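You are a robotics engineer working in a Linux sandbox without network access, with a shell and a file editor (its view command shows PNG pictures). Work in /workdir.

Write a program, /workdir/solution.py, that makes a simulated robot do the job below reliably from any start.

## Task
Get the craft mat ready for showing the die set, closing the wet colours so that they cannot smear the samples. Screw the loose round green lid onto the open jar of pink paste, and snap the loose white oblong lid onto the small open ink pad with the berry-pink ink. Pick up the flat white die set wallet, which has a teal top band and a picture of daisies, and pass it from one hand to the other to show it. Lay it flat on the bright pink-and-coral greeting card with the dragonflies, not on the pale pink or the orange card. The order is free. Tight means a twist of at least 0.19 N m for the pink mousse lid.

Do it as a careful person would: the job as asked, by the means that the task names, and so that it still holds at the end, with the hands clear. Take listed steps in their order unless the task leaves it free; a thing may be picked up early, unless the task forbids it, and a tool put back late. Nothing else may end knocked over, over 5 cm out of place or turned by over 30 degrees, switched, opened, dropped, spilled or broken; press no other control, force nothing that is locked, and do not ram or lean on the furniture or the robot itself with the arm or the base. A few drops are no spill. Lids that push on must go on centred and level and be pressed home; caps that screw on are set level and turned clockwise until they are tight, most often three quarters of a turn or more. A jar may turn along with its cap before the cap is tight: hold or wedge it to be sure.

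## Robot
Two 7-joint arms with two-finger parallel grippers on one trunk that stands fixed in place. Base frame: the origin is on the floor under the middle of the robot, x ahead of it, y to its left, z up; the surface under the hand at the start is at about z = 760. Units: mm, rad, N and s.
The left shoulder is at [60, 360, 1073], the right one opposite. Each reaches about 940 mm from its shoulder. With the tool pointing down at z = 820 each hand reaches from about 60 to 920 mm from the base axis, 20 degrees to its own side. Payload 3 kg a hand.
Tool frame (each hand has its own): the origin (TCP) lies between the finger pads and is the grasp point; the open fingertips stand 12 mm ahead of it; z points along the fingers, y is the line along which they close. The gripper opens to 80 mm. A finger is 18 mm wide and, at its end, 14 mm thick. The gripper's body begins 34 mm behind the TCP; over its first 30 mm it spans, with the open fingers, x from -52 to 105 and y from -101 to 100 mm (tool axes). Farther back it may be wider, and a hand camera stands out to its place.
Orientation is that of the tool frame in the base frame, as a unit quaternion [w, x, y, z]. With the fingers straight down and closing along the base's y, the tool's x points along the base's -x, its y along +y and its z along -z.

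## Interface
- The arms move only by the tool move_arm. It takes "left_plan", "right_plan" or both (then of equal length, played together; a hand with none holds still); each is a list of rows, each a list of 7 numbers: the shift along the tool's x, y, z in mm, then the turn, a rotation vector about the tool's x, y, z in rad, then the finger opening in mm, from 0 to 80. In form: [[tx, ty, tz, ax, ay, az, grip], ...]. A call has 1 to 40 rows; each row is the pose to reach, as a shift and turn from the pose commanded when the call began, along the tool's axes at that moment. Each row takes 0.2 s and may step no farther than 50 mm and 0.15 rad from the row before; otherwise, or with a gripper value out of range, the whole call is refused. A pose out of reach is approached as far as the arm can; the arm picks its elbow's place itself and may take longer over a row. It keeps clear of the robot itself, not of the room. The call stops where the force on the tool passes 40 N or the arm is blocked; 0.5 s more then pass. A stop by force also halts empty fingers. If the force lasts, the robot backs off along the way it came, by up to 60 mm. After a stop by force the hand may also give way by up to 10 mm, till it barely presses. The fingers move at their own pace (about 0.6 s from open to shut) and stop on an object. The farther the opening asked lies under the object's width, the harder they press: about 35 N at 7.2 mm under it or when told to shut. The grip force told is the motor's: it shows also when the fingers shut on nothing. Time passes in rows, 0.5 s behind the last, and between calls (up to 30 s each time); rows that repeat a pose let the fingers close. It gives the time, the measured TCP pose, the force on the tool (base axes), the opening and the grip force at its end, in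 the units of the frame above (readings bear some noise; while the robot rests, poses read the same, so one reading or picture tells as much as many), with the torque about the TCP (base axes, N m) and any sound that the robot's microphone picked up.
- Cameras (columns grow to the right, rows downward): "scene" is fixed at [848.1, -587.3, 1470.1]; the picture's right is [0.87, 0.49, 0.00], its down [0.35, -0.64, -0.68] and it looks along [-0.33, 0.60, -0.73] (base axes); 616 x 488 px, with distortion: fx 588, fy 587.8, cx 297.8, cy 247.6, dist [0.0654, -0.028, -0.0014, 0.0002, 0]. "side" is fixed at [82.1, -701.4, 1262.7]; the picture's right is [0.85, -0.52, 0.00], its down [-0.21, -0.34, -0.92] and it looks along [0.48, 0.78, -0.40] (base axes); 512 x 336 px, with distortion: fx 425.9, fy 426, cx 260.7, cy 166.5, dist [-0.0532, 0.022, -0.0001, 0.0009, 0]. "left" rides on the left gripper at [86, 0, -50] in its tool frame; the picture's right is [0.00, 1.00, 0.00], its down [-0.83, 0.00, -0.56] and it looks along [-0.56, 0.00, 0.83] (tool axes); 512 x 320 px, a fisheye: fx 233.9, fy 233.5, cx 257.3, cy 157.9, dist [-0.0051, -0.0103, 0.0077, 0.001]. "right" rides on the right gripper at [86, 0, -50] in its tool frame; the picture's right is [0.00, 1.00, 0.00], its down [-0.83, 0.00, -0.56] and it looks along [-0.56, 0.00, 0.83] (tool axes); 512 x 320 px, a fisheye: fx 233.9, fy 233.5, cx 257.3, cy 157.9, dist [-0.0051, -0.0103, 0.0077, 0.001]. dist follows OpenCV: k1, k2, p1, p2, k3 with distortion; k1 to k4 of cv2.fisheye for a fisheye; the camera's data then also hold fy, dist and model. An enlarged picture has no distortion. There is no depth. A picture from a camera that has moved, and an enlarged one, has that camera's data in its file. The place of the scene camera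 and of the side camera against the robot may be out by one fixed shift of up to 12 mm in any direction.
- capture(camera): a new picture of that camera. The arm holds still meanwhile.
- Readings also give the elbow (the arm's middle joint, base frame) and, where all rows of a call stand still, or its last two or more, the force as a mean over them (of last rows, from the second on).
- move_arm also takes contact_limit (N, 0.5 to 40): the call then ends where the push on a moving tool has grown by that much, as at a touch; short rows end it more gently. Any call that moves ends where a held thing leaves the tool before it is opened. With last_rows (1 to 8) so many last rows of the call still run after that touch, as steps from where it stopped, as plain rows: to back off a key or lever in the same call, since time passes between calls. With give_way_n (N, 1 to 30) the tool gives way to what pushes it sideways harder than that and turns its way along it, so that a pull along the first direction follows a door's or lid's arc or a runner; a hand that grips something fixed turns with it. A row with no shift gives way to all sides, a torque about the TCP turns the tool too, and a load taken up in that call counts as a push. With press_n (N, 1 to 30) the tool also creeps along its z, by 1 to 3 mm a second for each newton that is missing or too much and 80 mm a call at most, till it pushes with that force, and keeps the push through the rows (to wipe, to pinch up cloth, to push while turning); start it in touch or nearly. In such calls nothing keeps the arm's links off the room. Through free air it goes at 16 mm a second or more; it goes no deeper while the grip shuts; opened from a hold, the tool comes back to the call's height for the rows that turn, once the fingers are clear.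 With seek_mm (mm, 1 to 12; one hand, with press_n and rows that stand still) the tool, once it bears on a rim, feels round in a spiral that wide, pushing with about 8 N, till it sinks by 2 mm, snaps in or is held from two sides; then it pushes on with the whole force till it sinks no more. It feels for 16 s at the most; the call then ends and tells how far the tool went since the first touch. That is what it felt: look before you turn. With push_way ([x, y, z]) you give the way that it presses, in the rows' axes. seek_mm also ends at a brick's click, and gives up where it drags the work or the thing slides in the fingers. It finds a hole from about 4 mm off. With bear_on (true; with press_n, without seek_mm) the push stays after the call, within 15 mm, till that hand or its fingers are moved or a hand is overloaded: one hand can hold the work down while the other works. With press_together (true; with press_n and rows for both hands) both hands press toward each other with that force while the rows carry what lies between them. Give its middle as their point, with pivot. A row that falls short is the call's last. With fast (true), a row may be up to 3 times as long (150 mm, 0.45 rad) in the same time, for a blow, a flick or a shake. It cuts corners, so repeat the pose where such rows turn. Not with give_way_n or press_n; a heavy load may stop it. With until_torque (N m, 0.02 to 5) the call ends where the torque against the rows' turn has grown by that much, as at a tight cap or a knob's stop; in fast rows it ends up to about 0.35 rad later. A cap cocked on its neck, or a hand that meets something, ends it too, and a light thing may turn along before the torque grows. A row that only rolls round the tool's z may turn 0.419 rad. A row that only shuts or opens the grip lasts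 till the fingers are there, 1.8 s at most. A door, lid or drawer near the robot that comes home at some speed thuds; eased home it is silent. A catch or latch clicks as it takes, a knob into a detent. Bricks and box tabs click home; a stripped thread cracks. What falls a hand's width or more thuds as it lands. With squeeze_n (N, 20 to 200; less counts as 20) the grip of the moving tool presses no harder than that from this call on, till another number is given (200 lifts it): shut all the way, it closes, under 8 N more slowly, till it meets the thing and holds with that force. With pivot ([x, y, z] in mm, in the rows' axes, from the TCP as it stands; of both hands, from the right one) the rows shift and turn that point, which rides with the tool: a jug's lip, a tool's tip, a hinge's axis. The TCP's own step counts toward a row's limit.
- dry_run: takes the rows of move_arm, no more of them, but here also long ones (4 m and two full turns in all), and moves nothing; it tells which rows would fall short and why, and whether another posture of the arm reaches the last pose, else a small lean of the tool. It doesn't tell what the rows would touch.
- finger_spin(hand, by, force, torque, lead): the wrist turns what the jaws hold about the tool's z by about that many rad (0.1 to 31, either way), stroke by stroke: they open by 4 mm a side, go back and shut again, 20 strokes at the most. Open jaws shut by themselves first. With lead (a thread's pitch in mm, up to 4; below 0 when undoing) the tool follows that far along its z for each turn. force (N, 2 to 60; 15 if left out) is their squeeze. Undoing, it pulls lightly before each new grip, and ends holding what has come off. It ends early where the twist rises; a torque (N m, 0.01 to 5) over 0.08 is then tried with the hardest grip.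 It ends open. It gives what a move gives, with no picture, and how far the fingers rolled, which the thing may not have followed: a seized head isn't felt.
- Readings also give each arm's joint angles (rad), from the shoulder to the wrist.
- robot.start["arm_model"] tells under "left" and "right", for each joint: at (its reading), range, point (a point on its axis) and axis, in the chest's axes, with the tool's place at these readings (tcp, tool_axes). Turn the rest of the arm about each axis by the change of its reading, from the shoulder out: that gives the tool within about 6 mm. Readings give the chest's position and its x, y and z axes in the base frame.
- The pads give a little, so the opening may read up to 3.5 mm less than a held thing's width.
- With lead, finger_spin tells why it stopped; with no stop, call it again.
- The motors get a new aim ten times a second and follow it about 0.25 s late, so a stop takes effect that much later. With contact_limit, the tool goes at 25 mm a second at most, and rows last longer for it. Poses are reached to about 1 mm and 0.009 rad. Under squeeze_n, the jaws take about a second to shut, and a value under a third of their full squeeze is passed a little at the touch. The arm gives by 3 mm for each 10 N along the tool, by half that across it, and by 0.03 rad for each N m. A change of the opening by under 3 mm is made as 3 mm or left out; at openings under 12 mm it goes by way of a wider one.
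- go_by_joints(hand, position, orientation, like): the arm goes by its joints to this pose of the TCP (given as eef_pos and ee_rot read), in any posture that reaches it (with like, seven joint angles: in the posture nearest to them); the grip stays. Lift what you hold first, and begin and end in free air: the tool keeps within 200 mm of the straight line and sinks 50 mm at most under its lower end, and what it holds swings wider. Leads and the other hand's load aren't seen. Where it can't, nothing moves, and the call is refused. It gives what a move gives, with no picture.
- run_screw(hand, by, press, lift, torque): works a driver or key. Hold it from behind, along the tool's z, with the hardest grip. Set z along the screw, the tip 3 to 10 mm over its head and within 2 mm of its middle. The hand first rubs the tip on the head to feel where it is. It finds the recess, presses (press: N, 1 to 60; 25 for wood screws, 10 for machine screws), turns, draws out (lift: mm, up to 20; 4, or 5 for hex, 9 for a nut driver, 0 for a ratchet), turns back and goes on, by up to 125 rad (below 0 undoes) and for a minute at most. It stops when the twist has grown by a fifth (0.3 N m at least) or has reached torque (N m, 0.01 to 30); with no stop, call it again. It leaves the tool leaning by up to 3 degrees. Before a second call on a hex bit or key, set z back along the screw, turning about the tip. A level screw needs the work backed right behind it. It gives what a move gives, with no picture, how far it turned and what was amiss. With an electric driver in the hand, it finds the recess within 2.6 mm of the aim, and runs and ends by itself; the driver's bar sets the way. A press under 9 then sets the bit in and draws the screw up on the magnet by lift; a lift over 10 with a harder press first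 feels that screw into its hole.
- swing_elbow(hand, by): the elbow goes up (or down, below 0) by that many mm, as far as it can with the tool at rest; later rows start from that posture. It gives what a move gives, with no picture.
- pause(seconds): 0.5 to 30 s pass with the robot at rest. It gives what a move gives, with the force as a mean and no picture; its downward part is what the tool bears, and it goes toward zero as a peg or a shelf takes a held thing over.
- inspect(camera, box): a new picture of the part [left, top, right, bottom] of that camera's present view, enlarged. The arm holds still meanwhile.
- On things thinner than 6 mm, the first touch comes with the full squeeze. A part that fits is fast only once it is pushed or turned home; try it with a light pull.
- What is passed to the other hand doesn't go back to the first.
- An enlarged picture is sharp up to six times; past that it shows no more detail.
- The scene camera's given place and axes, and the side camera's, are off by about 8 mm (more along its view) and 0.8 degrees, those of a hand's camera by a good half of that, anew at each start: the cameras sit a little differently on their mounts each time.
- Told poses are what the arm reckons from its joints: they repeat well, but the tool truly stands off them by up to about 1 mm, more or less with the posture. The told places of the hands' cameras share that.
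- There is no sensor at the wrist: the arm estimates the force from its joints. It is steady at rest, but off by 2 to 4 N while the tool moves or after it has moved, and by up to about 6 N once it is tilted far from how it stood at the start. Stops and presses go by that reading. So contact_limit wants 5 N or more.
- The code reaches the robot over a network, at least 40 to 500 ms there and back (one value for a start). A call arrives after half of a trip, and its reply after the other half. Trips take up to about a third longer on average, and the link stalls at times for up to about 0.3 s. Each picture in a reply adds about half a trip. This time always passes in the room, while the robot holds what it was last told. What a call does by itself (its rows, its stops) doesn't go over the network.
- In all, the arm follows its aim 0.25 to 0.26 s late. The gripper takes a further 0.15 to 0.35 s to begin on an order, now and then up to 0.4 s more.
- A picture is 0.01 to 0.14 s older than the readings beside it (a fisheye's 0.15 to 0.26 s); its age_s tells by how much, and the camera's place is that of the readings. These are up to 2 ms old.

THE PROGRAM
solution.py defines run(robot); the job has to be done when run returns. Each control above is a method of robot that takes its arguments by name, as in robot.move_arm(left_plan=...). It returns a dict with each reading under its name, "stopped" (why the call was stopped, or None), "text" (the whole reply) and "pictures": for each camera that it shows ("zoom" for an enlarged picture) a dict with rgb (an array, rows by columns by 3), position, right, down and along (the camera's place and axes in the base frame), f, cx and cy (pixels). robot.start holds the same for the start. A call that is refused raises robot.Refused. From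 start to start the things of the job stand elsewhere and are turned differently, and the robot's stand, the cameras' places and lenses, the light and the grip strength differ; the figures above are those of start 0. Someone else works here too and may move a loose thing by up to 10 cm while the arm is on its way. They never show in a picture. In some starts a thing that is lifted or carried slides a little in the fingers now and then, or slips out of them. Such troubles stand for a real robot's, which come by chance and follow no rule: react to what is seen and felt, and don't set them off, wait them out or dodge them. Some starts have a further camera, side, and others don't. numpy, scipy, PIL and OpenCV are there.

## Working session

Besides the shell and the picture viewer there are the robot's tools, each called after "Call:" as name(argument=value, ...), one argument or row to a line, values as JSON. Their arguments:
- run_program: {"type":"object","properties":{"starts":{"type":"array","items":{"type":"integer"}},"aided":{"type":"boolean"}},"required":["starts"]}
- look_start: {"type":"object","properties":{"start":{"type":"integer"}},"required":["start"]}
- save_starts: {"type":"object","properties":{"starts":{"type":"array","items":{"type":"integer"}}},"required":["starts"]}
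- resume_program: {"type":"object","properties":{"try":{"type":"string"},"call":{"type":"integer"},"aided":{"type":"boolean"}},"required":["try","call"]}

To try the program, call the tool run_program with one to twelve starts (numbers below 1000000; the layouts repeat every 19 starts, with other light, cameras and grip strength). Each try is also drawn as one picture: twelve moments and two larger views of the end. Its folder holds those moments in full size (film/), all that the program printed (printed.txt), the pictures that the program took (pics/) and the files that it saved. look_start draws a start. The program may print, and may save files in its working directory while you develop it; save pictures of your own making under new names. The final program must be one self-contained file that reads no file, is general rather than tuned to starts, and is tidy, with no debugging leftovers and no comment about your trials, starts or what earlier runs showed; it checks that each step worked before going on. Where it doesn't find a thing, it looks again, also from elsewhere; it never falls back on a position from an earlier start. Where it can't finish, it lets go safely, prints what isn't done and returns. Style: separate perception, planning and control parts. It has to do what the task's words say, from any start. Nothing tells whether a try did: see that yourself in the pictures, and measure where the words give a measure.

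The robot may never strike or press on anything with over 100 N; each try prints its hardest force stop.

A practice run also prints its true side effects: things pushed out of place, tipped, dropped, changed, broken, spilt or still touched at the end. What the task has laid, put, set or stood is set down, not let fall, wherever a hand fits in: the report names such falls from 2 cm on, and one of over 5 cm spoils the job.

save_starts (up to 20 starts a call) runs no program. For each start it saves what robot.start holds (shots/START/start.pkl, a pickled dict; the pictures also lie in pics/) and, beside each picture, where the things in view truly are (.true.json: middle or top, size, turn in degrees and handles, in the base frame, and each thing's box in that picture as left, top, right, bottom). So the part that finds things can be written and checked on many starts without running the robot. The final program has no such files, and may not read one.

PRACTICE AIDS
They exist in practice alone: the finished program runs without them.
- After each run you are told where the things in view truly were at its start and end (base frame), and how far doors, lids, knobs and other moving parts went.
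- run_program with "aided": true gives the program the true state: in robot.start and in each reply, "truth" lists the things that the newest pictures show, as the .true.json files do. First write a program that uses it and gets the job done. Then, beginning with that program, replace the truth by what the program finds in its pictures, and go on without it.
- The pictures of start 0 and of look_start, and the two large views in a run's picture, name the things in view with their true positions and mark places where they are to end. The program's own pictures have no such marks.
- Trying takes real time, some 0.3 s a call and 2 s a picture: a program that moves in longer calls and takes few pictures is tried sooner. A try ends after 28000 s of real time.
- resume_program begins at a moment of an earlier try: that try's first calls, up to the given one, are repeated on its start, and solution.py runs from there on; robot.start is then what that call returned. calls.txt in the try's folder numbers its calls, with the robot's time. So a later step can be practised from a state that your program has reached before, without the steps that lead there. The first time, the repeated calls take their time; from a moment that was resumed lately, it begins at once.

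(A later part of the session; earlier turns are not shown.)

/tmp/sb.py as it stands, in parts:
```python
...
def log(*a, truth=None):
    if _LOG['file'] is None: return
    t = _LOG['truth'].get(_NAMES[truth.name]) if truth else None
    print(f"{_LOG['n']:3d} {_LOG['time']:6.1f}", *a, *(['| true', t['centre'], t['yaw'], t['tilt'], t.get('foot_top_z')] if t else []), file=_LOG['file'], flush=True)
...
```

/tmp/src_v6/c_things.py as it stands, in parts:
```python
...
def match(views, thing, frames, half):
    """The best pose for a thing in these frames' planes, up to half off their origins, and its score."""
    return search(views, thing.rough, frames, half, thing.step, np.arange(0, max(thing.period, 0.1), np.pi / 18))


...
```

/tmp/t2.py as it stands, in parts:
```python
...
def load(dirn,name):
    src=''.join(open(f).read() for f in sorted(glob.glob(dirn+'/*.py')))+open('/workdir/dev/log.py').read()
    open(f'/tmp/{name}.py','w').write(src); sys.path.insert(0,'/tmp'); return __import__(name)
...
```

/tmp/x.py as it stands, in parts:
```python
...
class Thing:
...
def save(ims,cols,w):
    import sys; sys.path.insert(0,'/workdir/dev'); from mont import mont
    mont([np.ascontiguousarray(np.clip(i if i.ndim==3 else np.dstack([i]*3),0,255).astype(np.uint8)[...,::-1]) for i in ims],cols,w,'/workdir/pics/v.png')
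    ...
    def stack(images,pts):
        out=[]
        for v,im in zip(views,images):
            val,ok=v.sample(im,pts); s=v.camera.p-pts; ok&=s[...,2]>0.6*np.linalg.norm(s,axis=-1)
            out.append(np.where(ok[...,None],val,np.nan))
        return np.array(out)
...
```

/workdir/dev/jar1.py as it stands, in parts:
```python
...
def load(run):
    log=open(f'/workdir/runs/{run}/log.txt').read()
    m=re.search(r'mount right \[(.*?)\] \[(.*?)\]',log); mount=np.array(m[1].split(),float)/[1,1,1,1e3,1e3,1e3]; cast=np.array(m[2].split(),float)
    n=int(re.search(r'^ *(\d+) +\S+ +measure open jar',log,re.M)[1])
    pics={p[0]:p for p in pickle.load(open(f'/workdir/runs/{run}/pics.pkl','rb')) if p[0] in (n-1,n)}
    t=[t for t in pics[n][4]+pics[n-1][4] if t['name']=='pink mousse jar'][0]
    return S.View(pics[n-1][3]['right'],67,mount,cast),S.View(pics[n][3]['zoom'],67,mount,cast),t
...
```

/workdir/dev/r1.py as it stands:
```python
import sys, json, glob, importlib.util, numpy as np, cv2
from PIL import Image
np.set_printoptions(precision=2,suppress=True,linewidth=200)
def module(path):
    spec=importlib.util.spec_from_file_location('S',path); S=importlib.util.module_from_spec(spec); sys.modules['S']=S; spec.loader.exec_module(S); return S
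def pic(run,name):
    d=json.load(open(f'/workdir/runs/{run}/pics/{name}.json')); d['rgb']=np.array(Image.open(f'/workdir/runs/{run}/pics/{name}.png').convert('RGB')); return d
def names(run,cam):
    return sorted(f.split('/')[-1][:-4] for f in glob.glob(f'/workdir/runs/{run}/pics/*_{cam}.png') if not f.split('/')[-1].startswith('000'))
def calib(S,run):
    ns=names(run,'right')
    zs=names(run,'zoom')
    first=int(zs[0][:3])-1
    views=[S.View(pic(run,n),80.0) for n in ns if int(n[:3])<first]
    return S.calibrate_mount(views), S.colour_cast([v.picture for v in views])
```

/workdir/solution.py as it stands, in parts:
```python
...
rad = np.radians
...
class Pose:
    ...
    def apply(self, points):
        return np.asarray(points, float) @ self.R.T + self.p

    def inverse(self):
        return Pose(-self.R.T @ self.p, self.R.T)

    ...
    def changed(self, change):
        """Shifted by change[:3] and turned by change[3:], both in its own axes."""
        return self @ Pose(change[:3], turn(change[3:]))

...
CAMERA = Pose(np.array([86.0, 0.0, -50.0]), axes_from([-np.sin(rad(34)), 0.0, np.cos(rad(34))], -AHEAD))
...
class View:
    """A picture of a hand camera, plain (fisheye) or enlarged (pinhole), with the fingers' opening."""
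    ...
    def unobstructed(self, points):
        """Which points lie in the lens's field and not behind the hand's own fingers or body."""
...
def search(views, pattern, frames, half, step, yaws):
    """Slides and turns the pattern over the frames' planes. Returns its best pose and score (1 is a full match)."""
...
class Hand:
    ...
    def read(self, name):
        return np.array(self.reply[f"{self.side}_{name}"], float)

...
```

```bash
cd /workdir; sed -n 530,860p solution.py
```

```text
    agree on its colour, and that is not the colour of the table behind it."""

    STEP = 4.0

    def __init__(self, views):
        self.views = views
        self.grid = plane_points(Pose.level(*TABLE_MIDDLE, TABLE_Z + 3, 0), TABLE_HALF, self.STEP)
        images = [cv2.GaussianBlur(np.log(view.rgb + 20), None, 1.0) for view in views]
        gains = np.ma.median(self.departures(images, self.grid).reshape(len(views), -1, 3), axis=1).filled(0)
        images = [image - gain for image, gain in zip(images, gains)]
        unlike_table = np.linalg.norm(self.departures(images, self.grid).filled(0), axis=-1)
        self.heights = np.full(self.grid.shape[:2], TABLE_Z)
        for height in range(20, 130, 6):
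            points = self.grid + height * UP
            departures = self.departures(images, points)
            votes = np.linalg.norm(departures.filled(1), axis=-1) < 0.15
            for vote, view, unlike in zip(votes, views, unlike_table):
                behind = points + (points - view.camera.p) * height / (view.camera.p[2] - points[0, 0, 2])
                vote &= self.lookup(unlike, behind) > 0.2
            share = votes.sum(axis=0) / np.maximum(departures[..., 0].count(axis=0), 4)
            self.heights[ndimage.uniform_filter(share, 3) > 0.5] = points[0, 0, 2]

    def departures(self, images, points):
        """By how much each view's colour at the points differs from the median of those that look down on them."""
        samples = []
        for view, image in zip(self.views, images):
            colours, valid = view.sample(image, points)
            sight = view.camera.p - points
            valid &= sight[..., 2] > 0.6 * np.linalg.norm(sight, axis=-1)
            samples.append(np.ma.array(colours, mask=np.dstack([~valid] * 3)))
        samples = np.ma.stack(samples)
        return samples - np.ma.median(samples, axis=0)

    def lookup(self, cells, points):
        columns, rows = np.moveaxis((points - self.grid[0, 0])[..., :2] / self.STEP, -1, 0)
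        return ndimage.map_coordinates(cells, [rows, columns], order=0)

    def add(self, thing, pose):
        """Enters a thing whose pose is known."""
        inside = np.all(np.abs(pose.inverse().apply(self.grid)[..., :2]) < np.divide(thing.size[:2], 2), axis=-1)
        self.heights[inside] = np.maximum(self.heights[inside], pose.p[2])

    def overlap(self, points):
        """By how much, in all, the points lie inside what stands there or close beside it."""
        return np.sum(np.maximum(self.lookup(ndimage.maximum_filter(self.heights, 7), points) - points[:, 2], 0))


def room_under(views, wallet, points):
    """The share of these points under the wallet through which some view sees the plain grey table."""
    free = np.zeros(points.shape[:2], bool)
    local = wallet.inverse().apply(points)
    for view in views:
        colours, valid = view.sample(view.rgb, points)
        camera = wallet.inverse().apply(view.camera.p)
        crossing = local + (camera - local) * local[..., 2:] / (local[..., 2:] - camera[2])
        valid &= np.any(np.abs(crossing[..., :2]) > np.divide(WALLET.size[:2], 2) + 6, axis=-1)
        free |= valid & (np.hypot(*chroma(colours)) < 0.15)
    return free.mean()


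# ======================================================================================
# Planning: what the arm can reach
# ======================================================================================

class ArmModel:
    """An arm's kinematics, from the robot's own description of it."""

    # Postures far from all joint limits. The right wrist is kept wound back, as it has to turn a lid clockwise.
    EASY = {"left": [0.0, 0.0, 0.0, 1.8, 0.0, 1.3, -0.8], "right": [0.0, 0.0, 0.0, 1.8, 0.0, 1.3, -1.5]}

    def __init__(self, start, side):
        model = start["arm_model"][side]
        chest = Pose(np.array(start["chest position"], float), np.transpose(start["chest axes"]))
        self.at, self.easy = np.array(model["at"]), np.array(self.EASY[side])
        self.low, self.high = np.transpose(model["range"]) + [[0.06], [-0.06]]
        self.points = chest.apply(model["point"])
        self.axes = np.array([unit(chest.R @ axis) for axis in model["axis"]])
        _, y, z = np.array(model["tool_axes"])
        self.tool = chest @ Pose(np.array(model["tcp"], float), axes_from(z, y))

    def forward(self, joints):
        """The tool's pose, and each joint's point and axis."""
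        link, points, axes = Pose(np.zeros(3), np.eye(3)), [], []
        for point, axis, rotation in zip(self.points, self.axes, turn(self.axes * (joints - self.at)[:, None])):
            points.append(link.apply(point))
            axes.append(link.R @ axis)
            link = link @ Pose(point - rotation @ point, rotation)
        return link @ self.tool, np.array(points), np.array(axes)

    def solve(self, pose, joints):
        """The joint angles for the pose that lie near the given ones, or None. The wrist's roll must stay free."""
        for _ in range(60):
            tool, points, axes = self.forward(joints)
            error = np.concatenate([(pose.p - tool.p) / 300, turn_vector(pose.R @ tool.R.T)])
            if np.abs(error).max() < 1e-3:
                return joints if self.low[6] < joints[6] < self.high[6] else None
            jacobian = np.vstack([np.cross(axes, tool.p - points).T / 300, axes.T])
            for _ in range(3):
                step = jacobian.T @ np.linalg.solve(jacobian @ jacobian.T + 1e-3 * np.eye(6), error)
                jacobian[:, ((joints <= self.low) & (step < 0)) | ((joints >= self.high) & (step > 0))] = 0
            joints = np.clip(joints + step * min(1, 0.4 / (np.abs(step).max() + 1e-9)), self.low, self.high)
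        return None

    def posture(self, pose):
        """The easiest joint angles for the pose, or None."""
        found = [self.solve(pose, np.array([0.1, 0, 0, 2, 0, 1.1, roll])) for roll in (-2.8, -0.8, 1.2)]
        return min((joints for joints in found if joints is not None), default=None,
                   key=lambda joints: np.linalg.norm((joints - self.easy) / (self.high - self.low)))

    def follows(self, path):
        """Whether the arm can go along the poses, beginning in its easiest posture."""
        joints = self.posture(path[0])
        for pose in path:
            if joints is not None:
                joints = self.solve(pose, joints)
        return joints is not None

    def windings(self, start, goal, joints):
        """The whole turns that a hand pointing down has to add on its way to end in the goal's easiest posture."""
        wanted = self.posture(goal)
        if wanted is None or goal.R[2, 2] > -0.6:
            return 0
        return round((joints[6] - turn_vector(goal.R @ start.R.T)[2] - wanted[6]) / (2 * np.pi))


def line(start, goal, step, windings=0):
    """Poses from start to goal, about step and 0.12 rad apart at most, with whole turns about the upright added."""
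    rotation, winding = turn_vector(goal.R @ start.R.T), 2 * np.pi * windings * UP
    count = int(max(np.linalg.norm(goal.p - start.p) / step, np.linalg.norm(rotation + winding) / 0.12)) + 1
    return [Pose(start.p + (goal.p - start.p) * share, turn(winding * share) @ turn(rotation * share) @ start.R)
            for share in np.arange(1, count + 1) / count]


# ======================================================================================
# Planning: where to look from
# ======================================================================================

CARRY_Z = TABLE_Z + 130  # the tool passes over everything on the table at this height
TRAVEL_Z = TABLE_Z + 250  # and changes its posture at this one
SIDES = {"left": 1, "right": -1}

# The camera's place, its azimuth and the tool's lean (degrees) for the views that cover the table.
SURVEY = {"left": [(300, 200, 1130, 180, 0), (540, 330, 1100, 130, 0), (720, 170, 1100, 60, 20),
                   (480, 60, 1120, 240, 10), (400, 150, 1140, 190, 32)],
          "right": [(330, -150, 1100, 180, 0), (560, -330, 1100, 230, 0), (780, -250, 1100, 300, 10),
                    (760, -50, 1100, 360, 25), (540, -100, 1100, 350, 32), (380, -20, 1130, 300, 30)]}


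def camera_at(place, axes):
    return Pose(place - axes @ CAMERA.p, axes)


def parking(side):
    return Pose(np.array([400.0, 420.0 * SIDES[side], 1060.0]), leaning(np.pi, 0))


def survey_poses(side, number):
    """The poses for a survey; each further survey looks from somewhat different places."""
    shift = 45 * heading(2.4 * number) * min(number, 1)
    return [camera_at(np.add(place, shift), leaning(rad(azimuth), rad(lean))) for *place, azimuth, lean in SURVEY[side]]


def overviews(model, side, point):
    """Two poses that look down at a point from different ways, so that glare spoils one at most."""
    ways = rad([(110, 0), (170, 10), (140, 0), (80, 10), (40, 25)])
    choices = [leaning(azimuth * SIDES[side], lean) for azimuth, lean in ways]
    poses = [camera_at(point - 280 * (axes @ CAMERA.R)[:, 2], axes).not_below(TRAVEL_Z) for axes in choices]
    return [pose for pose in poses if model.posture(pose) is not None][:2]


def beside(point, axes):
    """A pose whose camera sees both the point and, next to it, what the fingers hold."""
    return Pose(point + 70 * UP + 55 * np.cross(axes[:, 1], UP), axes)


# ======================================================================================
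# Planning: the lids
# ======================================================================================

HAND_UNDERSIDE = np.array([(x, y, -30) for x in (-32, 0, 32) for y in range(-100, 101, 20)]
                          + [(x, y, -30) for x in (-52, 60, 85, 105) for y in (-20, 0, 20)]
                          + [(0, side * y, z) for side in (-1, 1) for y, z in ((50, 0), (66, -20))], float)
STROKE = rad(50)  # the turn of one stroke of the wrist
FINGERTIP = np.array([-7.0, 0.0, 11.0])  # between the edges with which leant fingers bear on a flat top


def lid_grip(model, relief, lid, pose, lean, wanted):
    """The grip on a lid, as deep as its floor allows, that has most room and is nearest to the wanted azimuth.
    An oblong lid is taken by its ends, which stay free even where its pad stands close beside another."""
    turns = np.arange(0, 2 * np.pi, np.pi / 12) if lid is JAR_LID else pose.yaw + rad([90, -90])
    point = pose.apply((1.2 + 12 * np.cos(lean) + 9 * np.sin(lean) - lid.size[2]) * UP)
    grips = [Pose(point, tilting(pose.R[:, 2]) @ leaning(azimuth, lean)) for azimuth in turns]

    def cost(grip):
        return relief.overlap(grip.apply(HAND_UNDERSIDE)) + 200 * grip.R[2, 1] ** 2 - 12 * np.cos(grip.yaw - wanted)

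    for grip in sorted(grips, key=cost):
        if grip.R[2, 2] < -0.7 and model.follows([grip.not_below(CARRY_Z), grip]):
            return grip
    raise Trouble(f"the {lid.name} is out of reach")


def pad_stance(model, pad):
    """The tool's azimuth and lean over the ink pad, the way round that leaves the wrist most play."""
    for azimuth in sorted(pad.yaw + rad([90, -90]), key=np.sin):
        grip = Pose(pad.p, leaning(azimuth, 0))
        if model.follows([beside(pad.p, grip.R), grip]):
            return azimuth, 0.0
    raise Trouble("the ink pad is out of reach")


def stroke(start, point, angle, drift=np.zeros(3)):
    """Poses that turn clockwise about the upright through a point, while that drifts."""
    shares = np.linspace(0, 1, 9)[1:]
    return [start.swung(point, -share * angle * UP).shifted(share * drift) for share in shares]


def jar_stance(model, jar):
    """The azimuth at which strokes on the jar begin, and the least lean that brings them within reach."""
    bearing = np.arctan2(*(jar.p - model.points[0])[1::-1])
    for lean, azimuth in itertools.product(rad([25, 30, 35, 40]), bearing + rad([15, 25, 0])):
        start = Pose(jar.p + 25 * UP + 10 * heading(bearing), leaning(azimuth, lean))
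        if model.follows([beside(jar.p, start.R), start.raised(20), *stroke(start, start.p, STROKE)]):
            return azimuth, lean
    raise Trouble("the jar is out of reach")


def lid_home(lid, vessel, place, held):
    """Where the lid comes to rest on its open vessel, turned as little as may be from how it is held."""
    yaw = place.yaw + np.round((held.yaw - place.yaw) / vessel.period) * vessel.period if vessel.period else held.yaw
    return Pose.level(*place.p + lid.size[2] / 2 * UP, yaw)


def sits_on(lid, pose, place):
    """Whether a lid in this pose is centred, level and over the rim of the vessel at that place."""
    shift = pose.p - place.p
    return np.linalg.norm(shift[:2]) < 10 and pose.tilt < rad(3) and 0 < shift[2] < lid.size[2] - 2.5


# ======================================================================================
# Planning: the wallet
# ======================================================================================

SHOWING_LIFT = 100.0  # how high over its rack the wallet is shown and passed
# How far inside the wallet's edge the hands hold it. In the left hand the edge has to lie on the
# finger pad's face, from where it can slide down when the wallet is laid.
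BITES = {"right": 14.0, "left": 6.0}
SKID = 3.0  # how far the wallet moves on as it slides off the finger


def way_across(wallet, direction):
    """The wallet's own axis that is nearest to a direction, and its extent along and across that axis."""
    index = np.argmax(np.abs(direction @ wallet.R[:, :2]))
    return wallet.R[:, index] * np.sign(direction @ wallet.R[:, index]), WALLET.size[index], WALLET.size[1 - index]


def edge_grip(wallet, side, end=0):
    """A flat grip on the edge that faces an arm, in its middle or near an end, with the camera towards the robot."""
    inward, depth, length = way_across(wallet, -SIDES[side] * LEFT)
    normal = wallet.R[:, 2]
    point = wallet.p - normal * WALLET.size[2] / 2 - inward * (depth / 2 - BITES[side])
    point += np.cross(normal, inward) * end * (length / 2 - 32)
    return Pose(point, axes_from(inward, -SIDES[side] * normal))


def tipped(pose, wallet, side, angle):
    """The pose swung up about the wallet's edge that is farthest from an arm."""
    inward, depth, _ = way_across(wallet, -SIDES[side] * LEFT)
    return pose.swung(wallet.p + inward * depth / 2, angle * np.cross(UP, inward))


def overhang_grip(views, wallet):
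    """The flat grip for the right hand at the corner that has most room for a finger under it."""
    def room(grip):
        return room_under(views, wallet, plane_points(grip.shifted(-40 * UP), (15, 15), 3))

    grip = max((edge_grip(wallet, "right", end) for end in (-1, 1)), key=room)
    if room(grip) < 0.5 or wallet.p[2] < TABLE_Z + 60:
        raise Trouble("no corner of the wallet stands free")
    return grip


def laying(card, held):
    """For a wallet held in the left hand: the tool's pose that sets its far edge on the card, and the poses
    along which the lower finger, once opened, lets its near edge down. The last step is brisk, so that the
    finger leaves the wallet behind."""
    choices = [Pose.level(*card.p + 4 * UP, card.yaw + quarter * np.pi / 2) for quarter in range(4)]
    wallet = min(choices, key=lambda pose: (pose @ held.inverse()).R[1, 2])
    inward, depth, _ = way_across(wallet, -LEFT)
    wallet = wallet.shifted(-SKID * inward)
    slope, steep = rad(37), rad(60)
    start = tipped(wallet @ held.inverse(), wallet, "left", slope)

    def near_edge(angle):
        return tipped(wallet.shifted(-inward * depth / 2), wallet, "left", angle).p

    opened = slope - np.arcsin(OPEN / 2 / depth)
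    rest = start.inverse().apply(near_edge(opened))
    lowest = np.arcsin((8 + (12 - rest[2]) * np.sin(steep)) / depth)
    path = []
    for share in np.linspace(0, 1, 13)[1:]:
        axes = turn(share * (steep - slope) * np.cross(UP, inward)) @ start.R
        path.append(Pose(near_edge(opened + share * (lowest - opened)) - axes @ rest, axes))
    return start, path + [path[-1], path[-1].shifted(3 * UP - 45 * inward)]


def lies_on(wallet, card):
    return wallet.near(card, 25) and wallet.tilt < rad(7)


def dragging(model, relief, wallet, card):
    """The left tool's pose that presses on a lying wallet, if possible beside the card so that this stays
    behind, and the shift that brings the wallet to the card's middle."""
    if wallet.tilt > rad(7) or not wallet.near(card, 70):
        raise Trouble("the wallet lies where the fingers cannot get it")
    shift = (card.p - wallet.p) * [1, 1, 0]
    spots = wallet.apply([(x, y, 12) for x in (-60, 0, 60) for y in (-40, 0, 40)])
    starts = [Pose(spot, leaning(azimuth, 0)) for spot in spots for azimuth in rad([90, 135, 180, 225])]

    def cost(start):
        hand = np.vstack([start.shifted(share * shift).apply(HAND_UNDERSIDE) for share in (0, 0.5, 1)])
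        return relief.overlap(hand) + (start.p - wallet.p) @ unit(shift)

    for start in sorted(starts, key=cost):
        if model.follows([start.not_below(TRAVEL_Z), start, start.shifted(shift)]):
            return start, shift
    raise Trouble("the wallet is out of reach")


# ======================================================================================
# Control: one hand
```

```bash
cd /workdir; grep -n "#DEV" src/*.py | cut -c1-220; grep -v "    \. " runs/029_start420/log.txt | cut -c1-200 | head -60
```

```text
src/c_things.py:55:    log('  find', thing.name, round(score, 2), pose)  #DEV
src/c_things.py:98:    log('  measure', thing.name, round(share, 2), pose, truth=thing)  #DEV
src/f_plan.py:147:    log('  room', [room(edge_grip(wallet, "right", end)) for end in (-1, 1)])  #DEV
src/g_hand.py:42:        log_call(self, poses[-1], options)  #DEV
src/g_hand.py:114:            log_call(self, goal, 'joints')  #DEV
src/h_job.py:47:            log('mount', hand.side, hand.mount * [1, 1, 1, 1e3, 1e3, 1e3], hand.cast)  #DEV
src/h_job.py:75:            log('MOVED', thing.name, expected, seen)  #DEV
src/h_job.py:128:            log('TOUCH', lid.name, touched, hand.tcp.p - goal.p, self.see_held(lid).p - place.p)  #DEV
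src/h_job.py:152:        log('SEAT', lid.name, pose.p - self.places[vessel].p, np.degrees(pose.tilt))  #DEV
src/h_job.py:207:            log('LID', lid.p - self.places[JAR].p, 'sunk', round(self.loose_top - lid.p[2], 1), 'twist', round(twists[-1], 2))  #DEV
src/h_job.py:314:            log('LAID', wallet, self.places[CARD])  #DEV
src/h_job.py:356:        log('TROUBLE', action.__name__, trouble)  #DEV
src/h_job.py:362:    log_start(robot)  #DEV
src/h_job.py:367:    steps = only(steps)  #DEV
src/h_job.py:378:    log_end(robot)  #DEV
 11   17.6 mount left [ 4.67  2.27  5.55 -2.63  5.71  1.25] [1.03 1.   0.95]
 24   38.4 mount right [ 1.49  4.83  4.61  3.95 -0.41 -7.11] [1.01 1.   0.96]
 24   38.4   find white lid 0.87 <[ 400.2 -169.8  775. ] yaw 0.0 tilt 0.0>
 24   38.4   find dragonfly card 0.89 <[642.9  97.2 768. ] yaw 10.0 tilt 0.0>
 24   38.4   find wallet 0.85 <[364.1 126.8 869. ] yaw 0.0 tilt 0.0>
 24   38.4   find open ink pad 0.96 <[ 539.3 -156.5  776. ] yaw 20.0 tilt 0.0>
 24   38.4   find open jar 0.9 <[ 782.3 -203.1  799. ] yaw 0.0 tilt 0.0>
 24   38.4   find green lid 0.93 <[399.1 -50.3 776.5] yaw 0.0 tilt 0.0>
 27   66.9   find white lid 0.93 <[ 398.8 -169.9  771.6] yaw 0.7 tilt 0.0>
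 28   66.9   measure white lid 1.0 <[ 398.5 -169.8  771.7] yaw 0.1 tilt 0.1>
 36   82.3   find open ink pad 0.97 <[ 538.3 -155.6  774.7] yaw 24.1 tilt 0.0>
 37   82.3   measure open ink pad 1.0 <[ 537.9 -156.6  778.7] yaw 24.1 tilt 0.0>
 38   82.3   find white lid 0.84 <[ 516.7 -109.2  841.4] yaw 20.0 tilt 0.0>
 39   82.3   measure white lid 1.0 <[ 515.5 -107.2  840.5] yaw 23.8 tilt 0.5>
 44   92.0   find white lid 0.86 <[ 538.3 -157.3  786.2] yaw 20.0 tilt 0.0>
 45   92.0   measure white lid 1.0 <[ 538.1 -155.8  785.2] yaw 24.3 tilt 0.3>
 45   92.0 TOUCH white lid True [0.33 0.11 0.56] [0.22 0.87 6.49]
 51  102.1   find white lid 0.89 <[ 538.  -156.5  784.7] yaw 24.1 tilt 0.0>
 52  102.1   measure white lid 1.0 <[ 537.7 -156.   784.3] yaw 24.3 tilt 0.1>
 52  102.1 SEAT white lid [-0.2   0.63  5.62] 0.08083112242800233
 56  118.5   find green lid 0.94 <[400.2 -49.2 774.1] yaw 0.0 tilt 0.0>
 57  118.5   measure green lid 0.99 <[399.  -50.3 773.1] yaw 0.2 tilt 0.3>
 65  134.5   find open jar 0.94 <[ 782.5 -203.5  797.2] yaw 0.1 tilt 0.0>
 66  134.5   measure open jar 0.88 <[ 781.5 -204.1  801.3] yaw -0.0 tilt 0.0>
 67  134.5   find green lid 0.87 <[ 735.2 -227.6  863.6] yaw 160.0 tilt 0.0>
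 68  134.5   measure green lid 0.99 <[ 733.9 -229.3  862.7] yaw 164.8 tilt 0.2>
 73  144.1   find green lid 0.88 <[ 782.9 -203.6  809.4] yaw 160.0 tilt 0.0>
 74  144.1   measure green lid 0.99 <[ 781.8 -204.   808.1] yaw 164.8 tilt 0.2>
 74  144.1 TOUCH green lid True [0.1  0.16 0.47] [0.28 0.15 6.8 ]
 78  149.0   find green lid 0.96 <[ 781.9 -203.9  808. ] yaw 164.8 tilt 0.0>
 79  149.0   measure green lid 0.99 <[ 781.7 -204.3  808.4] yaw 164.8 tilt 0.3>
 79  149.0 SEAT green lid [ 0.18 -0.15  7.18] 0.27776911159742596
 81  151.3   find green lid 0.96 <[ 782.  -204.   808.4] yaw 164.8 tilt 0.3>
 82  151.3   measure green lid 0.99 <[ 781.7 -204.3  808.4] yaw 164.8 tilt 0.3>
 82  151.3 LID [ 0.18 -0.13  7.15] sunk 0.0 twist 0.0
 94  176.4   find green lid 0.95 <[ 782.4 -202.8  808.4] yaw -65.2 tilt 0.3>
 95  176.4   measure green lid 0.99 <[ 782.1 -203.6  807.8] yaw -64.9 tilt 0.4>
 95  176.4 LID [0.63 0.48 6.54] sunk 0.6 twist 0.07
107  202.0   find green lid 0.95 <[ 782.9 -202.9  807.8] yaw 65.1 tilt 0.4>
108  202.0   measure green lid 0.99 <[ 781.8 -203.4  807.6] yaw 65.5 tilt 0.2>
108  202.0 LID [0.29 0.69 6.28] sunk 0.9 twist 0.03
121  228.4   find green lid 0.96 <[ 782.5 -202.7  807.6] yaw -164.5 tilt 0.2>
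122  228.4   measure green lid 0.99 <[ 782.1 -202.7  807.3] yaw -164.2 tilt 0.1>
122  228.4 LID [0.6  1.41 6.03] sunk 1.1 twist -0.01
135  256.2   find green lid 0.96 <[ 782.3 -202.3  807.3] yaw -34.2 tilt 0.1>
136  256.2   measure green lid 0.99 <[ 781.6 -203.3  806.8] yaw -33.6 tilt 0.3>
136  256.2 LID [0.08 0.78 5.48] sunk 1.7 twist -0.02
149  282.6   find green lid 0.95 <[ 782.9 -203.1  806.7] yaw 96.4 tilt 0.3>
150  282.6   measure green lid 0.99 <[ 781.5 -203.3  806.3] yaw 96.6 tilt 0.4>
150  282.6 LID [0.05 0.77 5.01] sunk 2.2 twist 0.01
162  308.4   find green lid 0.95 <[ 781.7 -202.3  806.3] yaw -133.4 tilt 0.4>
163  308.4   measure green lid 0.99 <[ 781.7 -203.   806. ] yaw -133.6 tilt 0.2>
163  308.4 LID [0.25 1.11 4.75] sunk 2.4 twist 0.03
175  334.1   find green lid 0.97 <[ 781.7 -202.6  806. ] yaw -3.6 tilt 0.2>
176  334.1   measure green lid 0.99 <[ 781.  -203.2  805.5] yaw -3.0 tilt 0.2>
176  334.1 LID [-0.5   0.87  4.19] sunk 3.0 twist 0.12
188  358.2   find green lid 0.94 <[ 782.  -203.6  805.5] yaw 167.0 tilt 0.2>
189  358.2   measure green lid 0.99 <[ 781.9 -203.4  805.5] yaw 164.9 tilt 0.3>
189  358.2 LID [0.37 0.74 4.19] sunk 3.0 twist 0.26
189  358.2   room [np.float64(0.0), np.float64(1.0)]
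```

```bash
cd /workdir; cat > /tmp/t.py <<'E'
import glob,re,collections,numpy as np
D=collections.defaultdict(list); F=collections.defaultdict(list)
for f in sorted(glob.glob('/workdir/runs/02[3-9]_*/log.txt')):
    run=f.split('/')[-2]; mount=''
    for l in open(f):
        if 'mount right' in l: mount=l.split('mount right')[1].split(']')[0]+']'
        m=re.match(r'\s*(\d+)\s+[\d.]+\s+(measure|find) (.*?) (-?[\d.]+) (<.*?>)',l)
        if m: (D if m[2]=='measure' else F)[m[3]].append((float(m[4]),run,int(m[1]),m[5],mount))
for k,v in D.items():
    s=np.array([x[0] for x in v]); print('MEASURE',k,len(v),np.percentile(s,[0,1,2,5,10,50]).round(2))
    for x in sorted(v)[:14]: print('    ',*x)
for k,v in F.items():
    s=np.array([x[0] for x in v]); print('FIND',k,len(v),np.percentile(s,[0,1,2,5,10,50]).round(2))
    for x in sorted(v)[:10]: print('    ',*x[:4])
E
python3 /tmp/t.py
```

```text
MEASURE white lid 176 [0.71 0.97 0.99 1.   1.   1.  ]
     0.71 025_start231 146 <[719.6 148.7 789.6] yaw 6.2 tilt 2.8>  [ 1.8  -1.73  4.32  1.09 -3.    7.03]
     0.95 026_start230 76 <[ 524.2 -121.2  781.2] yaw 24.0 tilt 10.3>  [ -2.48  -3.4   -6.99   5.84 -12.88  -1.24]
     0.98 025_start231 75 <[629.  128.4 847. ] yaw 94.9 tilt 0.4>  [ 1.8  -1.73  4.32  1.09 -3.    7.03]
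     0.99 024_start203 40 <[ 515.8 -107.   840.5] yaw 24.4 tilt 0.4>  [  0.9    1.84  -8.85  -0.65 -18.11  12.2 ]
     0.99 024_start203 91 <[ 515.  -107.3  844.4] yaw 24.6 tilt 0.2>  [  0.9    1.84  -8.85  -0.65 -18.11  12.2 ]
     0.99 025_start231 86 <[628.3 127.2 847.1] yaw 95.0 tilt 0.2>  [ 1.8  -1.73  4.32  1.09 -3.    7.03]
     0.99 026_start231 57 <[ 514.3 -103.   844.2] yaw 23.7 tilt 0.2>  [ 2.33 -1.91  4.45 -0.75 -6.66  7.74]
     1.0 023_start121 28 <[ 448.4 -120.1  771.3] yaw -0.0 tilt 0.3>  [ 6.06  0.9  -2.6  -7.01  1.98  0.79]
     1.0 023_start121 39 <[565.  -57.3 841.2] yaw 23.9 tilt 0.2>  [ 6.06  0.9  -2.6  -7.01  1.98  0.79]
     1.0 023_start121 50 <[ 587.9 -106.4  784.2] yaw 23.9 tilt 0.2>  [ 6.06  0.9  -2.6  -7.01  1.98  0.79]
     1.0 023_start122 29 <[ 449.3 -119.4  771.5] yaw -0.0 tilt 0.0>  [ 1.24  2.7  -3.5   4.82 -1.97 -0.39]
     1.0 023_start122 40 <[567.1 -55.9 841.8] yaw 23.9 tilt 0.2>  [ 1.24  2.7  -3.5   4.82 -1.97 -0.39]
     1.0 023_start122 50 <[ 588.2 -105.8  784. ] yaw 23.9 tilt 0.5>  [ 1.24  2.7  -3.5   4.82 -1.97 -0.39]
     1.0 023_start123 29 <[ 448.7 -120.2  771.3] yaw -0.0 tilt 0.1>  [ 2.24  0.84 -1.08 -2.3   4.08  5.5 ]
MEASURE open ink pad 54 [0.61 0.62 0.63 0.64 0.69 1.  ]
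     0.61 025_start231 106 <[682.1 132.4 781.3] yaw -83.8 tilt 0.0>  [ 1.8  -1.73  4.32  1.09 -3.    7.03]
     0.63 025_start231 73 <[682.2 132.5 782.9] yaw -84.9 tilt 0.0>  [ 1.8  -1.73  4.32  1.09 -3.    7.03]
     0.63 025_start231 120 <[681.6 132.4 779.4] yaw -84.9 tilt 0.0>  [ 1.8  -1.73  4.32  1.09 -3.    7.03]
     0.64 025_start231 133 <[682.2 132.3 779.8] yaw -84.3 tilt 0.0>  [ 1.8  -1.73  4.32  1.09 -3.    7.03]
     0.67 025_start231 57 <[680.1 131.5 778.8] yaw -84.9 tilt 0.0>  [ 1.8  -1.73  4.32  1.09 -3.    7.03]
     0.69 025_start231 51 <[668.6 129.6 777.6] yaw -90.4 tilt 0.0>  [ 1.8  -1.73  4.32  1.09 -3.    7.03]
     0.69 025_start231 62 <[683.2 133.2 782.8] yaw -85.3 tilt 0.0>  [ 1.8  -1.73  4.32  1.09 -3.    7.03]
     0.69 025_start231 84 <[682.  132.2 782.7] yaw -84.1 tilt 0.0>  [ 1.8  -1.73  4.32  1.09 -3.    7.03]
     0.69 025_start231 95 <[681.6 132.6 781.1] yaw -84.7 tilt 0.0>  [ 1.8  -1.73  4.32  1.09 -3.    7.03]
     1.0 023_start121 37 <[ 587.9 -107.   778.6] yaw 24.0 tilt 0.0>  [ 6.06  0.9  -2.6  -7.01  1.98  0.79]
     1.0 023_start122 38 <[ 588.5 -106.1  778.6] yaw 24.0 tilt 0.0>  [ 1.24  2.7  -3.5   4.82 -1.97 -0.39]
     1.0 023_start123 38 <[ 587.8 -106.7  778.5] yaw 24.1 tilt 0.0>  [ 2.24  0.84 -1.08 -2.3   4.08  5.5 ]
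     1.0 023_start124 37 <[ 538.1 -106.3  778.3] yaw 24.0 tilt 0.0>  [ 3.17  0.62 10.38  4.95  4.07 -2.69]
     1.0 023_start125 38 <[588.9 -57.8 778.7] yaw 24.0 tilt 0.0>  [ 4.65 -0.13 -3.83 -2.55 -1.6   4.35]
MEASURE green lid 521 [0.51 0.56 0.99 0.99 0.99 0.99]
     0.51 025_start225 71 <[ 746.3 -141.1  795.5] yaw 164.5 tilt 17.4>  [  0.16  -0.37  -0.78  -2.25 -10.36  -7.68]
     0.52 024_start205 71 <[ 768.  -184.3  781.6] yaw 137.8 tilt 11.9>  [-0.76 -2.32 -4.08  0.64  7.7  -1.56]
     0.52 026_start227 230 <[ 790.  -149.3  784.4] yaw 136.8 tilt 10.6>  [-3.86  3.48 -0.12 -8.33  5.86 -0.2 ]
     0.52 026_start227 305 <[ 790.1 -148.8  785.5] yaw 136.8 tilt 10.5>  [-3.86  3.48 -0.12 -8.33  5.86 -0.2 ]
     0.52 026_start227 383 <[ 789.8 -149.1  784.8] yaw 136.8 tilt 10.5>  [-3.86  3.48 -0.12 -8.33  5.86 -0.2 ]
     0.54 026_start227 74 <[ 790.1 -149.3  783.2] yaw 136.7 tilt 6.8>  [-3.86  3.48 -0.12 -8.33  5.86 -0.2 ]
     0.62 026_start227 153 <[ 793.2 -148.8  784.9] yaw 136.4 tilt 2.7>  [-3.86  3.48 -0.12 -8.33  5.86 -0.2 ]
     0.95 026_start306 76 <[ 740.1 -235.8  863.8] yaw 172.5 tilt 0.4>  [ 6.27 -6.66  2.94 -2.97 -7.82 -0.49]
     0.99 023_start121 56 <[449.8  -0.8 773.3] yaw 0.0 tilt 0.2>  [ 6.06  0.9  -2.6  -7.01  1.98  0.79]
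     0.99 023_start121 76 <[ 831.2 -173.1  808.8] yaw 1.6 tilt 0.2>  [ 6.06  0.9  -2.6  -7.01  1.98  0.79]
     0.99 023_start121 90 <[ 832.  -173.2  808.2] yaw 126.9 tilt 0.4>  [ 6.06  0.9  -2.6  -7.01  1.98  0.79]
     0.99 023_start121 105 <[ 833.1 -173.8  807.8] yaw 72.6 tilt 0.3>  [ 6.06  0.9  -2.6  -7.01  1.98  0.79]
     0.99 023_start121 118 <[ 831.7 -173.1  807.6] yaw 18.3 tilt 0.1>  [ 6.06  0.9  -2.6  -7.01  1.98  0.79]
     0.99 023_start121 131 <[ 833.3 -172.1  806.8] yaw 143.5 tilt 0.4>  [ 6.06  0.9  -2.6  -7.01  1.98  0.79]
MEASURE open jar 54 [0.28 0.29 0.31 0.75 0.86 0.95]
     0.28 026_start231 87 <[ 768.4 -232.4  801.8] yaw -0.0 tilt 0.0>  [ 2.33 -1.91  4.45 -0.75 -6.66  7.74]
     0.29 025_start231 203 <[ 768.5 -232.3  801.6] yaw 0.1 tilt 0.0>  [ 1.8  -1.73  4.32  1.09 -3.    7.03]
     0.63 025_start232 81 <[ 831.5 -101.9  803.3] yaw -0.7 tilt 0.0>  [ 2.79 -0.5   3.83 -0.69  6.74 14.17]
     0.82 023_start121 65 <[ 831.7 -173.5  801.9] yaw 1.0 tilt 0.0>  [ 6.06  0.9  -2.6  -7.01  1.98  0.79]
     0.84 028_start403 69 <[ 832.7 -104.2  802.2] yaw 0.6 tilt 0.0>  [ 1.32  3.61 -9.3   2.68  1.03  1.17]
     0.85 029_start433 68 <[ 887.5 -106.4  801.9] yaw 0.3 tilt 0.0>  [  2.05   1.27 -10.54  -1.54 -11.29   7.16]
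     0.87 023_start125 66 <[ 822.4 -121.   801.6] yaw 1.1 tilt 0.0>  [ 4.65 -0.13 -3.83 -2.55 -1.6   4.35]
     0.88 026_start306 74 <[ 783.5 -203.8  802.1] yaw 0.6 tilt 0.0>  [ 6.27 -6.66  2.94 -2.97 -7.82 -0.49]
     0.88 028_start404 68 <[ 826.  -209.4  802.3] yaw -0.0 tilt 0.0>  [ 4.59 -1.65  1.03 -4.03 10.28 -3.91]
     0.88 028_start410 77 <[ 821.6 -119.5  801.8] yaw 0.7 tilt 0.0>  [ 2.12 -0.72 -4.05  4.92 -2.75  1.51]
     0.88 029_start420 66 <[ 781.5 -204.1  801.3] yaw -0.0 tilt 0.0>  [ 1.49  4.83  4.61  3.95 -0.41 -7.11]
     0.89 027_start319 65 <[ 888.3 -107.1  802. ] yaw -0.9 tilt 0.0>  [ 2.83  1.94 -1.69  2.87  6.01 -3.1 ]
     0.9 023_start126 63 <[ 794.8 -164.7  802. ] yaw 0.1 tilt 0.0>  [-0.89 -1.75 -4.84  3.48 -3.49 -0.12]
     0.9 026_start225 104 <[ 785.  -107.1  802.3] yaw 0.1 tilt 0.0>  [  0.13  -0.35  -0.78  -2.15 -10.37  -8.9 ]
MEASURE wallet 176 [0.8  0.81 0.82 0.85 0.86 0.93]
     0.8 025_start231 384 <[362.9 132.9 951.1] yaw -0.3 tilt 0.6>  [ 1.8  -1.73  4.32  1.09 -3.    7.03]
     0.8 026_start231 290 <[364.3 133.1 952.1] yaw -0.2 tilt 0.8>  [ 2.33 -1.91  4.45 -0.75 -6.66  7.74]
     0.81 028_start408 233 <[413.3 182.4 953.5] yaw -0.0 tilt 0.8>  [-1.98 -1.11 -7.04 -4.86  2.59  7.44]
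     0.81 029_start424 235 <[413.2 231.7 953. ] yaw -0.1 tilt 0.4>  [ 3.04  3.46  0.84 -7.65 -0.67 -1.56]
     0.82 024_start208 54 <[413.3 185.6 895.7] yaw 0.3 tilt 8.3>  [ 1.75 -4.04  6.35 -7.17 -4.09  8.45]
     0.82 026_start231 279 <[362.5 132.6 953.9] yaw -1.0 tilt 0.6>  [ 2.33 -1.91  4.45 -0.75 -6.66  7.74]
     0.83 023_start127 193 <[362.3 132.  952.4] yaw 0.0 tilt 1.7>  [  0.56   1.18  -1.42   1.69 -11.12   7.  ]
     0.83 024_start210 51 <[413.8 182.1 952.1] yaw -0.2 tilt 0.4>  [ 0.75  2.14 -5.79  4.79 -5.16 -7.73]
     0.84 024_start210 110 <[433.4 181.6 952.6] yaw 0.3 tilt 0.5>  [ 0.75  2.14 -5.79  4.79 -5.16 -7.73]
     0.85 024_start209 96 <[355.3 135.1 952.9] yaw -5.1 tilt 0.6>  [ 1.68  0.1  -5.08 -5.88 -4.28 -4.42]
     0.85 024_start210 90 <[433.4 179.4 852.4] yaw 0.2 tilt 0.0>  [ 0.75  2.14 -5.79  4.79 -5.16 -7.73]
     0.85 025_start232 260 <[413.4 183.1 953.9] yaw -0.5 tilt 0.7>  [ 2.79 -0.5   3.83 -0.69  6.74 14.17]
     0.85 026_start306 213 <[363.1 133.1 952.7] yaw -0.5 tilt 0.1>  [ 6.27 -6.66  2.94 -2.97 -7.82 -0.49]
     0.85 028_start409 211 <[362.7 180.6 954.6] yaw -1.2 tilt 1.1>  [ 3.69  3.28 -7.06  5.15  2.52 -1.74]
FIND white lid 186 [0.41 0.58 0.71 0.75 0.81 0.89]
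     0.41 025_start231 28 <[ 407.6 -170.2  771. ] yaw -179.9 tilt 0.0>
     0.43 026_start231 27 <[ 407.8 -169.5  770.6] yaw 179.8 tilt 0.0>
     0.61 025_start231 145 <[717.3 150.7 785.8] yaw 5.7 tilt 0.0>
     0.69 025_start230 124 <[ 526.7 -121.1  777.9] yaw 113.8 tilt 0.4>
     0.72 025_start230 96 <[ 526.9 -121.   777.9] yaw 113.8 tilt 0.2>
     0.72 025_start231 63 <[642.  139.  846.6] yaw 90.0 tilt 0.0>
     0.73 025_start230 76 <[ 526.7 -120.4  777.2] yaw 114.0 tilt 0.0>
     0.73 029_start427 44 <[ 593.  -115.9  791.6] yaw 20.0 tilt 0.0>
     0.73 029_start427 46 <[ 593.  -117.1  791.6] yaw 20.0 tilt 0.0>
     0.75 025_start231 96 <[633.9 126.6 850. ] yaw 100.0 tilt 0.0>
FIND open jar 105 [0.28 0.29 0.44 0.48 0.58 0.89]
     0.28 027_start241 49 <[ 711.2 -227.6  801.4] yaw 0.4 tilt 0.0>
     0.28 027_start241 126 <[ 768.9 -364.1  798.4] yaw 0.0 tilt 0.0>
     0.44 028_start405 90 <[797.9  25.2 802.4] yaw -0.7 tilt 0.0>
     0.44 028_start405 100 <[793.   69.9 803.3] yaw -0.0 tilt 0.0>
     0.46 027_start241 81 <[738.2 -46.2 804. ] yaw -0.0 tilt 0.0>
     0.48 027_start241 102 <[740.1 -28.7 797. ] yaw -0.1 tilt 0.0>
     0.5 027_start241 70 <[744.1 -24.8 801. ] yaw -0.4 tilt 0.0>
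     0.5 027_start241 92 <[744.8 -25.4 797.1] yaw 0.0 tilt 0.0>
     0.54 027_start241 55 <[957.3 -37.8 799. ] yaw 0.0 tilt 0.0>
     0.57 027_start241 132 <[1001.6 -184.7  799. ] yaw 0.0 tilt 0.0>
FIND open ink pad 87 [0.04 0.05 0.6  0.83 0.84 0.96]
     0.04 026_start231 45 <[ 537.7 -145.6  774.7] yaw -0.7 tilt 0.0>
     0.05 025_start231 44 <[ 539.1 -146.4  774.4] yaw -0.8 tilt 0.0>
     0.82 025_start231 56 <[678.2 133.1 777.6] yaw -90.4 tilt 0.0>
     0.83 025_start231 61 <[680.9 135.2 778.8] yaw -84.9 tilt 0.0>
     0.83 025_start231 72 <[680.8 133.  782.8] yaw -85.3 tilt 0.0>
     0.83 025_start231 83 <[680.9 133.6 782.9] yaw -84.9 tilt 0.0>
     0.83 025_start231 94 <[680.7 133.2 782.7] yaw -84.1 tilt 0.0>
     0.83 025_start231 105 <[681.5 133.8 781.1] yaw -84.7 tilt 0.0>
     0.83 025_start231 132 <[681.5 133.6 779.4] yaw -84.9 tilt 0.0>
     0.84 025_start231 47 <[601.6  58.1 776. ] yaw 100.0 tilt 0.0>
FIND wallet 158 [0.75 0.76 0.76 0.77 0.77 0.83]
     0.75 025_start231 328 <[366.5 129.3 850.1] yaw 5.0 tilt 0.0>
     0.76 025_start232 260 <[413.6 181.2 952.5] yaw -0.1 tilt 0.0>
     0.76 026_start306 202 <[363.1 131.7 952.2] yaw 0.0 tilt 0.0>
     0.76 028_start404 212 <[415.  130.8 952.3] yaw -0.1 tilt 0.0>
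     0.76 028_start410 223 <[413.1 230.3 952.4] yaw -0.1 tilt 0.0>
     0.76 029_start421 197 <[364.  131.2 952.7] yaw 0.0 tilt 0.0>
     0.76 029_start424 224 <[413.7 230.6 952.9] yaw 0.0 tilt 0.0>
     0.76 029_start437 219 <[364.3 130.9 952.9] yaw 0.2 tilt 0.0>
     0.77 026_start231 234 <[366.7 129.4 849.9] yaw 5.0 tilt 0.0>
     0.77 026_start304 199 <[363.  131.2 953.7] yaw 0.1 tilt 0.0>
FIND dragonfly card 70 [0.67 0.74 0.79 0.84 0.86 0.89]
     0.67 025_start231 387 <[644.6  99.4 770.7] yaw -174.8 tilt 0.0>
     0.77 025_start231 390 <[646.   97.1 772.7] yaw -174.2 tilt 0.0>
     0.81 026_start231 293 <[644.7 100.5 771.3] yaw -174.8 tilt 0.0>
     0.84 025_start232 274 <[695.4 146.  770. ] yaw 5.3 tilt 0.0>
     0.85 029_start424 238 <[697.9 197.5 769.9] yaw 5.4 tilt 0.0>
     0.86 026_start304 213 <[648.8  97.1 770.3] yaw 5.3 tilt 0.0>
     0.86 027_start319 207 <[744.5 196.6 770.2] yaw 5.4 tilt 0.0>
     0.86 028_start401 228 <[648.5  97.2 770.4] yaw 5.2 tilt 0.0>
     0.86 028_start406 227 <[693.9 148.3 769.6] yaw 5.5 tilt 0.0>
     0.86 028_start408 236 <[694.6 146.  769.5] yaw 5.4 tilt 0.0>
FIND green lid 523 [0.3  0.35 0.37 0.52 0.81 0.92]
     0.3 026_start227 345 <[ 790.7 -153.9  779.1] yaw -49.0 tilt 41.5>
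     0.31 026_start227 112 <[ 790.  -153.8  779.8] yaw -50.1 tilt 40.0>
     0.31 026_start227 192 <[ 790.2 -154.5  779.9] yaw -50.2 tilt 40.5>
     0.32 026_start227 266 <[ 790.  -153.9  779.5] yaw 138.0 tilt 40.6>
     0.33 026_start227 92 <[ 789.2 -154.6  779.2] yaw 137.7 tilt 39.3>
     0.35 026_start227 172 <[ 790.  -153.8  780. ] yaw 137.8 tilt 39.6>
     0.35 026_start227 239 <[ 786.  -157.8  776.4] yaw -136.8 tilt 39.8>
     0.35 026_start227 315 <[ 786.5 -157.1  775.5] yaw -161.4 tilt 40.2>
     0.36 026_start227 163 <[ 786.8 -157.8  775.7] yaw -137.4 tilt 40.2>
     0.36 026_start227 248 <[ 790.3 -154.1  779.6] yaw 138.0 tilt 40.2>
```

```bash
cd /workdir; cat > /tmp/t.py <<'E'
exec(open('/workdir/dev/r1.py').read())
import re,pickle
S=module('/workdir/solution.py')
def newmask(self,points,mount,back):
    local=self.camera.inverse().apply(points); M=S.CAMERA.changed(mount)
    free=local[...,2]>np.cos(S.rad(60))*np.linalg.norm(local,axis=-1)
    ray=local@M.R.T
    for face in (10.,-10.):
        share=(face-M.p[0])/np.minimum(ray[...,0],-1e-6)
        aside=np.abs(M.p[1]+share*ray[...,1])-self.opening/2
        ahead=M.p[2]+share*ray[...,2]
        free&=(share>1)|~((ahead<back)|((ahead<14)&(aside>-3)&(aside<32)))
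    return free
def rays(v):
    h,w=v.rgb.shape[:2]; u=np.stack(np.meshgrid(np.arange(w),np.arange(h)),-1)
    d=(u-v.centre)/v.focal
    if v.fisheye is not None:
        r=np.linalg.norm(d,axis=-1,keepdims=True)+1e-9; l=np.concatenate([d/r*np.sin(r),np.cos(r)],-1)
    else: l=np.concatenate([d,np.ones_like(d[...,:1])],-1)
    return v.camera.apply(l*400)
def draw(v,mount):
    im=v.picture['rgb'].copy(); P=rays(v)
    for m,c in ((v.unobstructed(P),(255,0,0)),(newmask(v,P,mount,-33),(0,255,0))):
        cs,_=cv2.findContours(m.astype(np.uint8),cv2.RETR_LIST,cv2.CHAIN_APPROX_NONE); cv2.drawContours(im,cs,-1,c,1)
    return im
rows=[]
def row(vs,mount):
    ims=[draw(v,mount) for v in vs]
    r=np.hstack([cv2.resize(i,(int(i.shape[1]*340/i.shape[0]),340)) for i in ims]); o=np.zeros((340,1500,3),np.uint8); o[:,:min(r.shape[1],1500)]=r[:,:1500]; rows.append(o)
run='030_start461'; mount,cast=calib(S,run)
row([S.View(pic(run,n),w,mount,cast) for n,w in (('070_right',80),('083_right',66),('084_zoom',66))],mount)
for run in ('029_start433','028_start403','026_start306'):
    L=open(f'runs/{run}/log.txt').read()
    mount=np.array(re.search(r'mount right \[(.*?)\]',L)[1].split(),float)*[1,1,1,1e-3,1e-3,1e-3]
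    ns=[int(m[1]) for m in re.finditer(r'(\d+)\s+[\d.]+\s+measure green lid',L)]
    P={n:list(p.values())[0] for n,name,k,p,t in pickle.load(open(f'runs/{run}/pics.pkl','rb'))}
    print(run,mount,ns[:3])
    row([S.View(P[n],w,mount) for n,w in ((ns[0]-1,80),(ns[1]-1,66),(ns[1],66))],mount)
Image.fromarray(np.vstack(rows)).save('/tmp/v.png')
E
python3 -B /tmp/t.py
```

```text
029_start433 [  2.05   1.27 -10.54  -0.    -0.01   0.01] [59, 70, 76]
028_start403 [ 1.32  3.61 -9.3   0.    0.    0.  ] [58, 71, 77]
026_start306 [ 6.27 -6.66  2.94 -0.   -0.01 -0.  ] [65, 76, 84]
```

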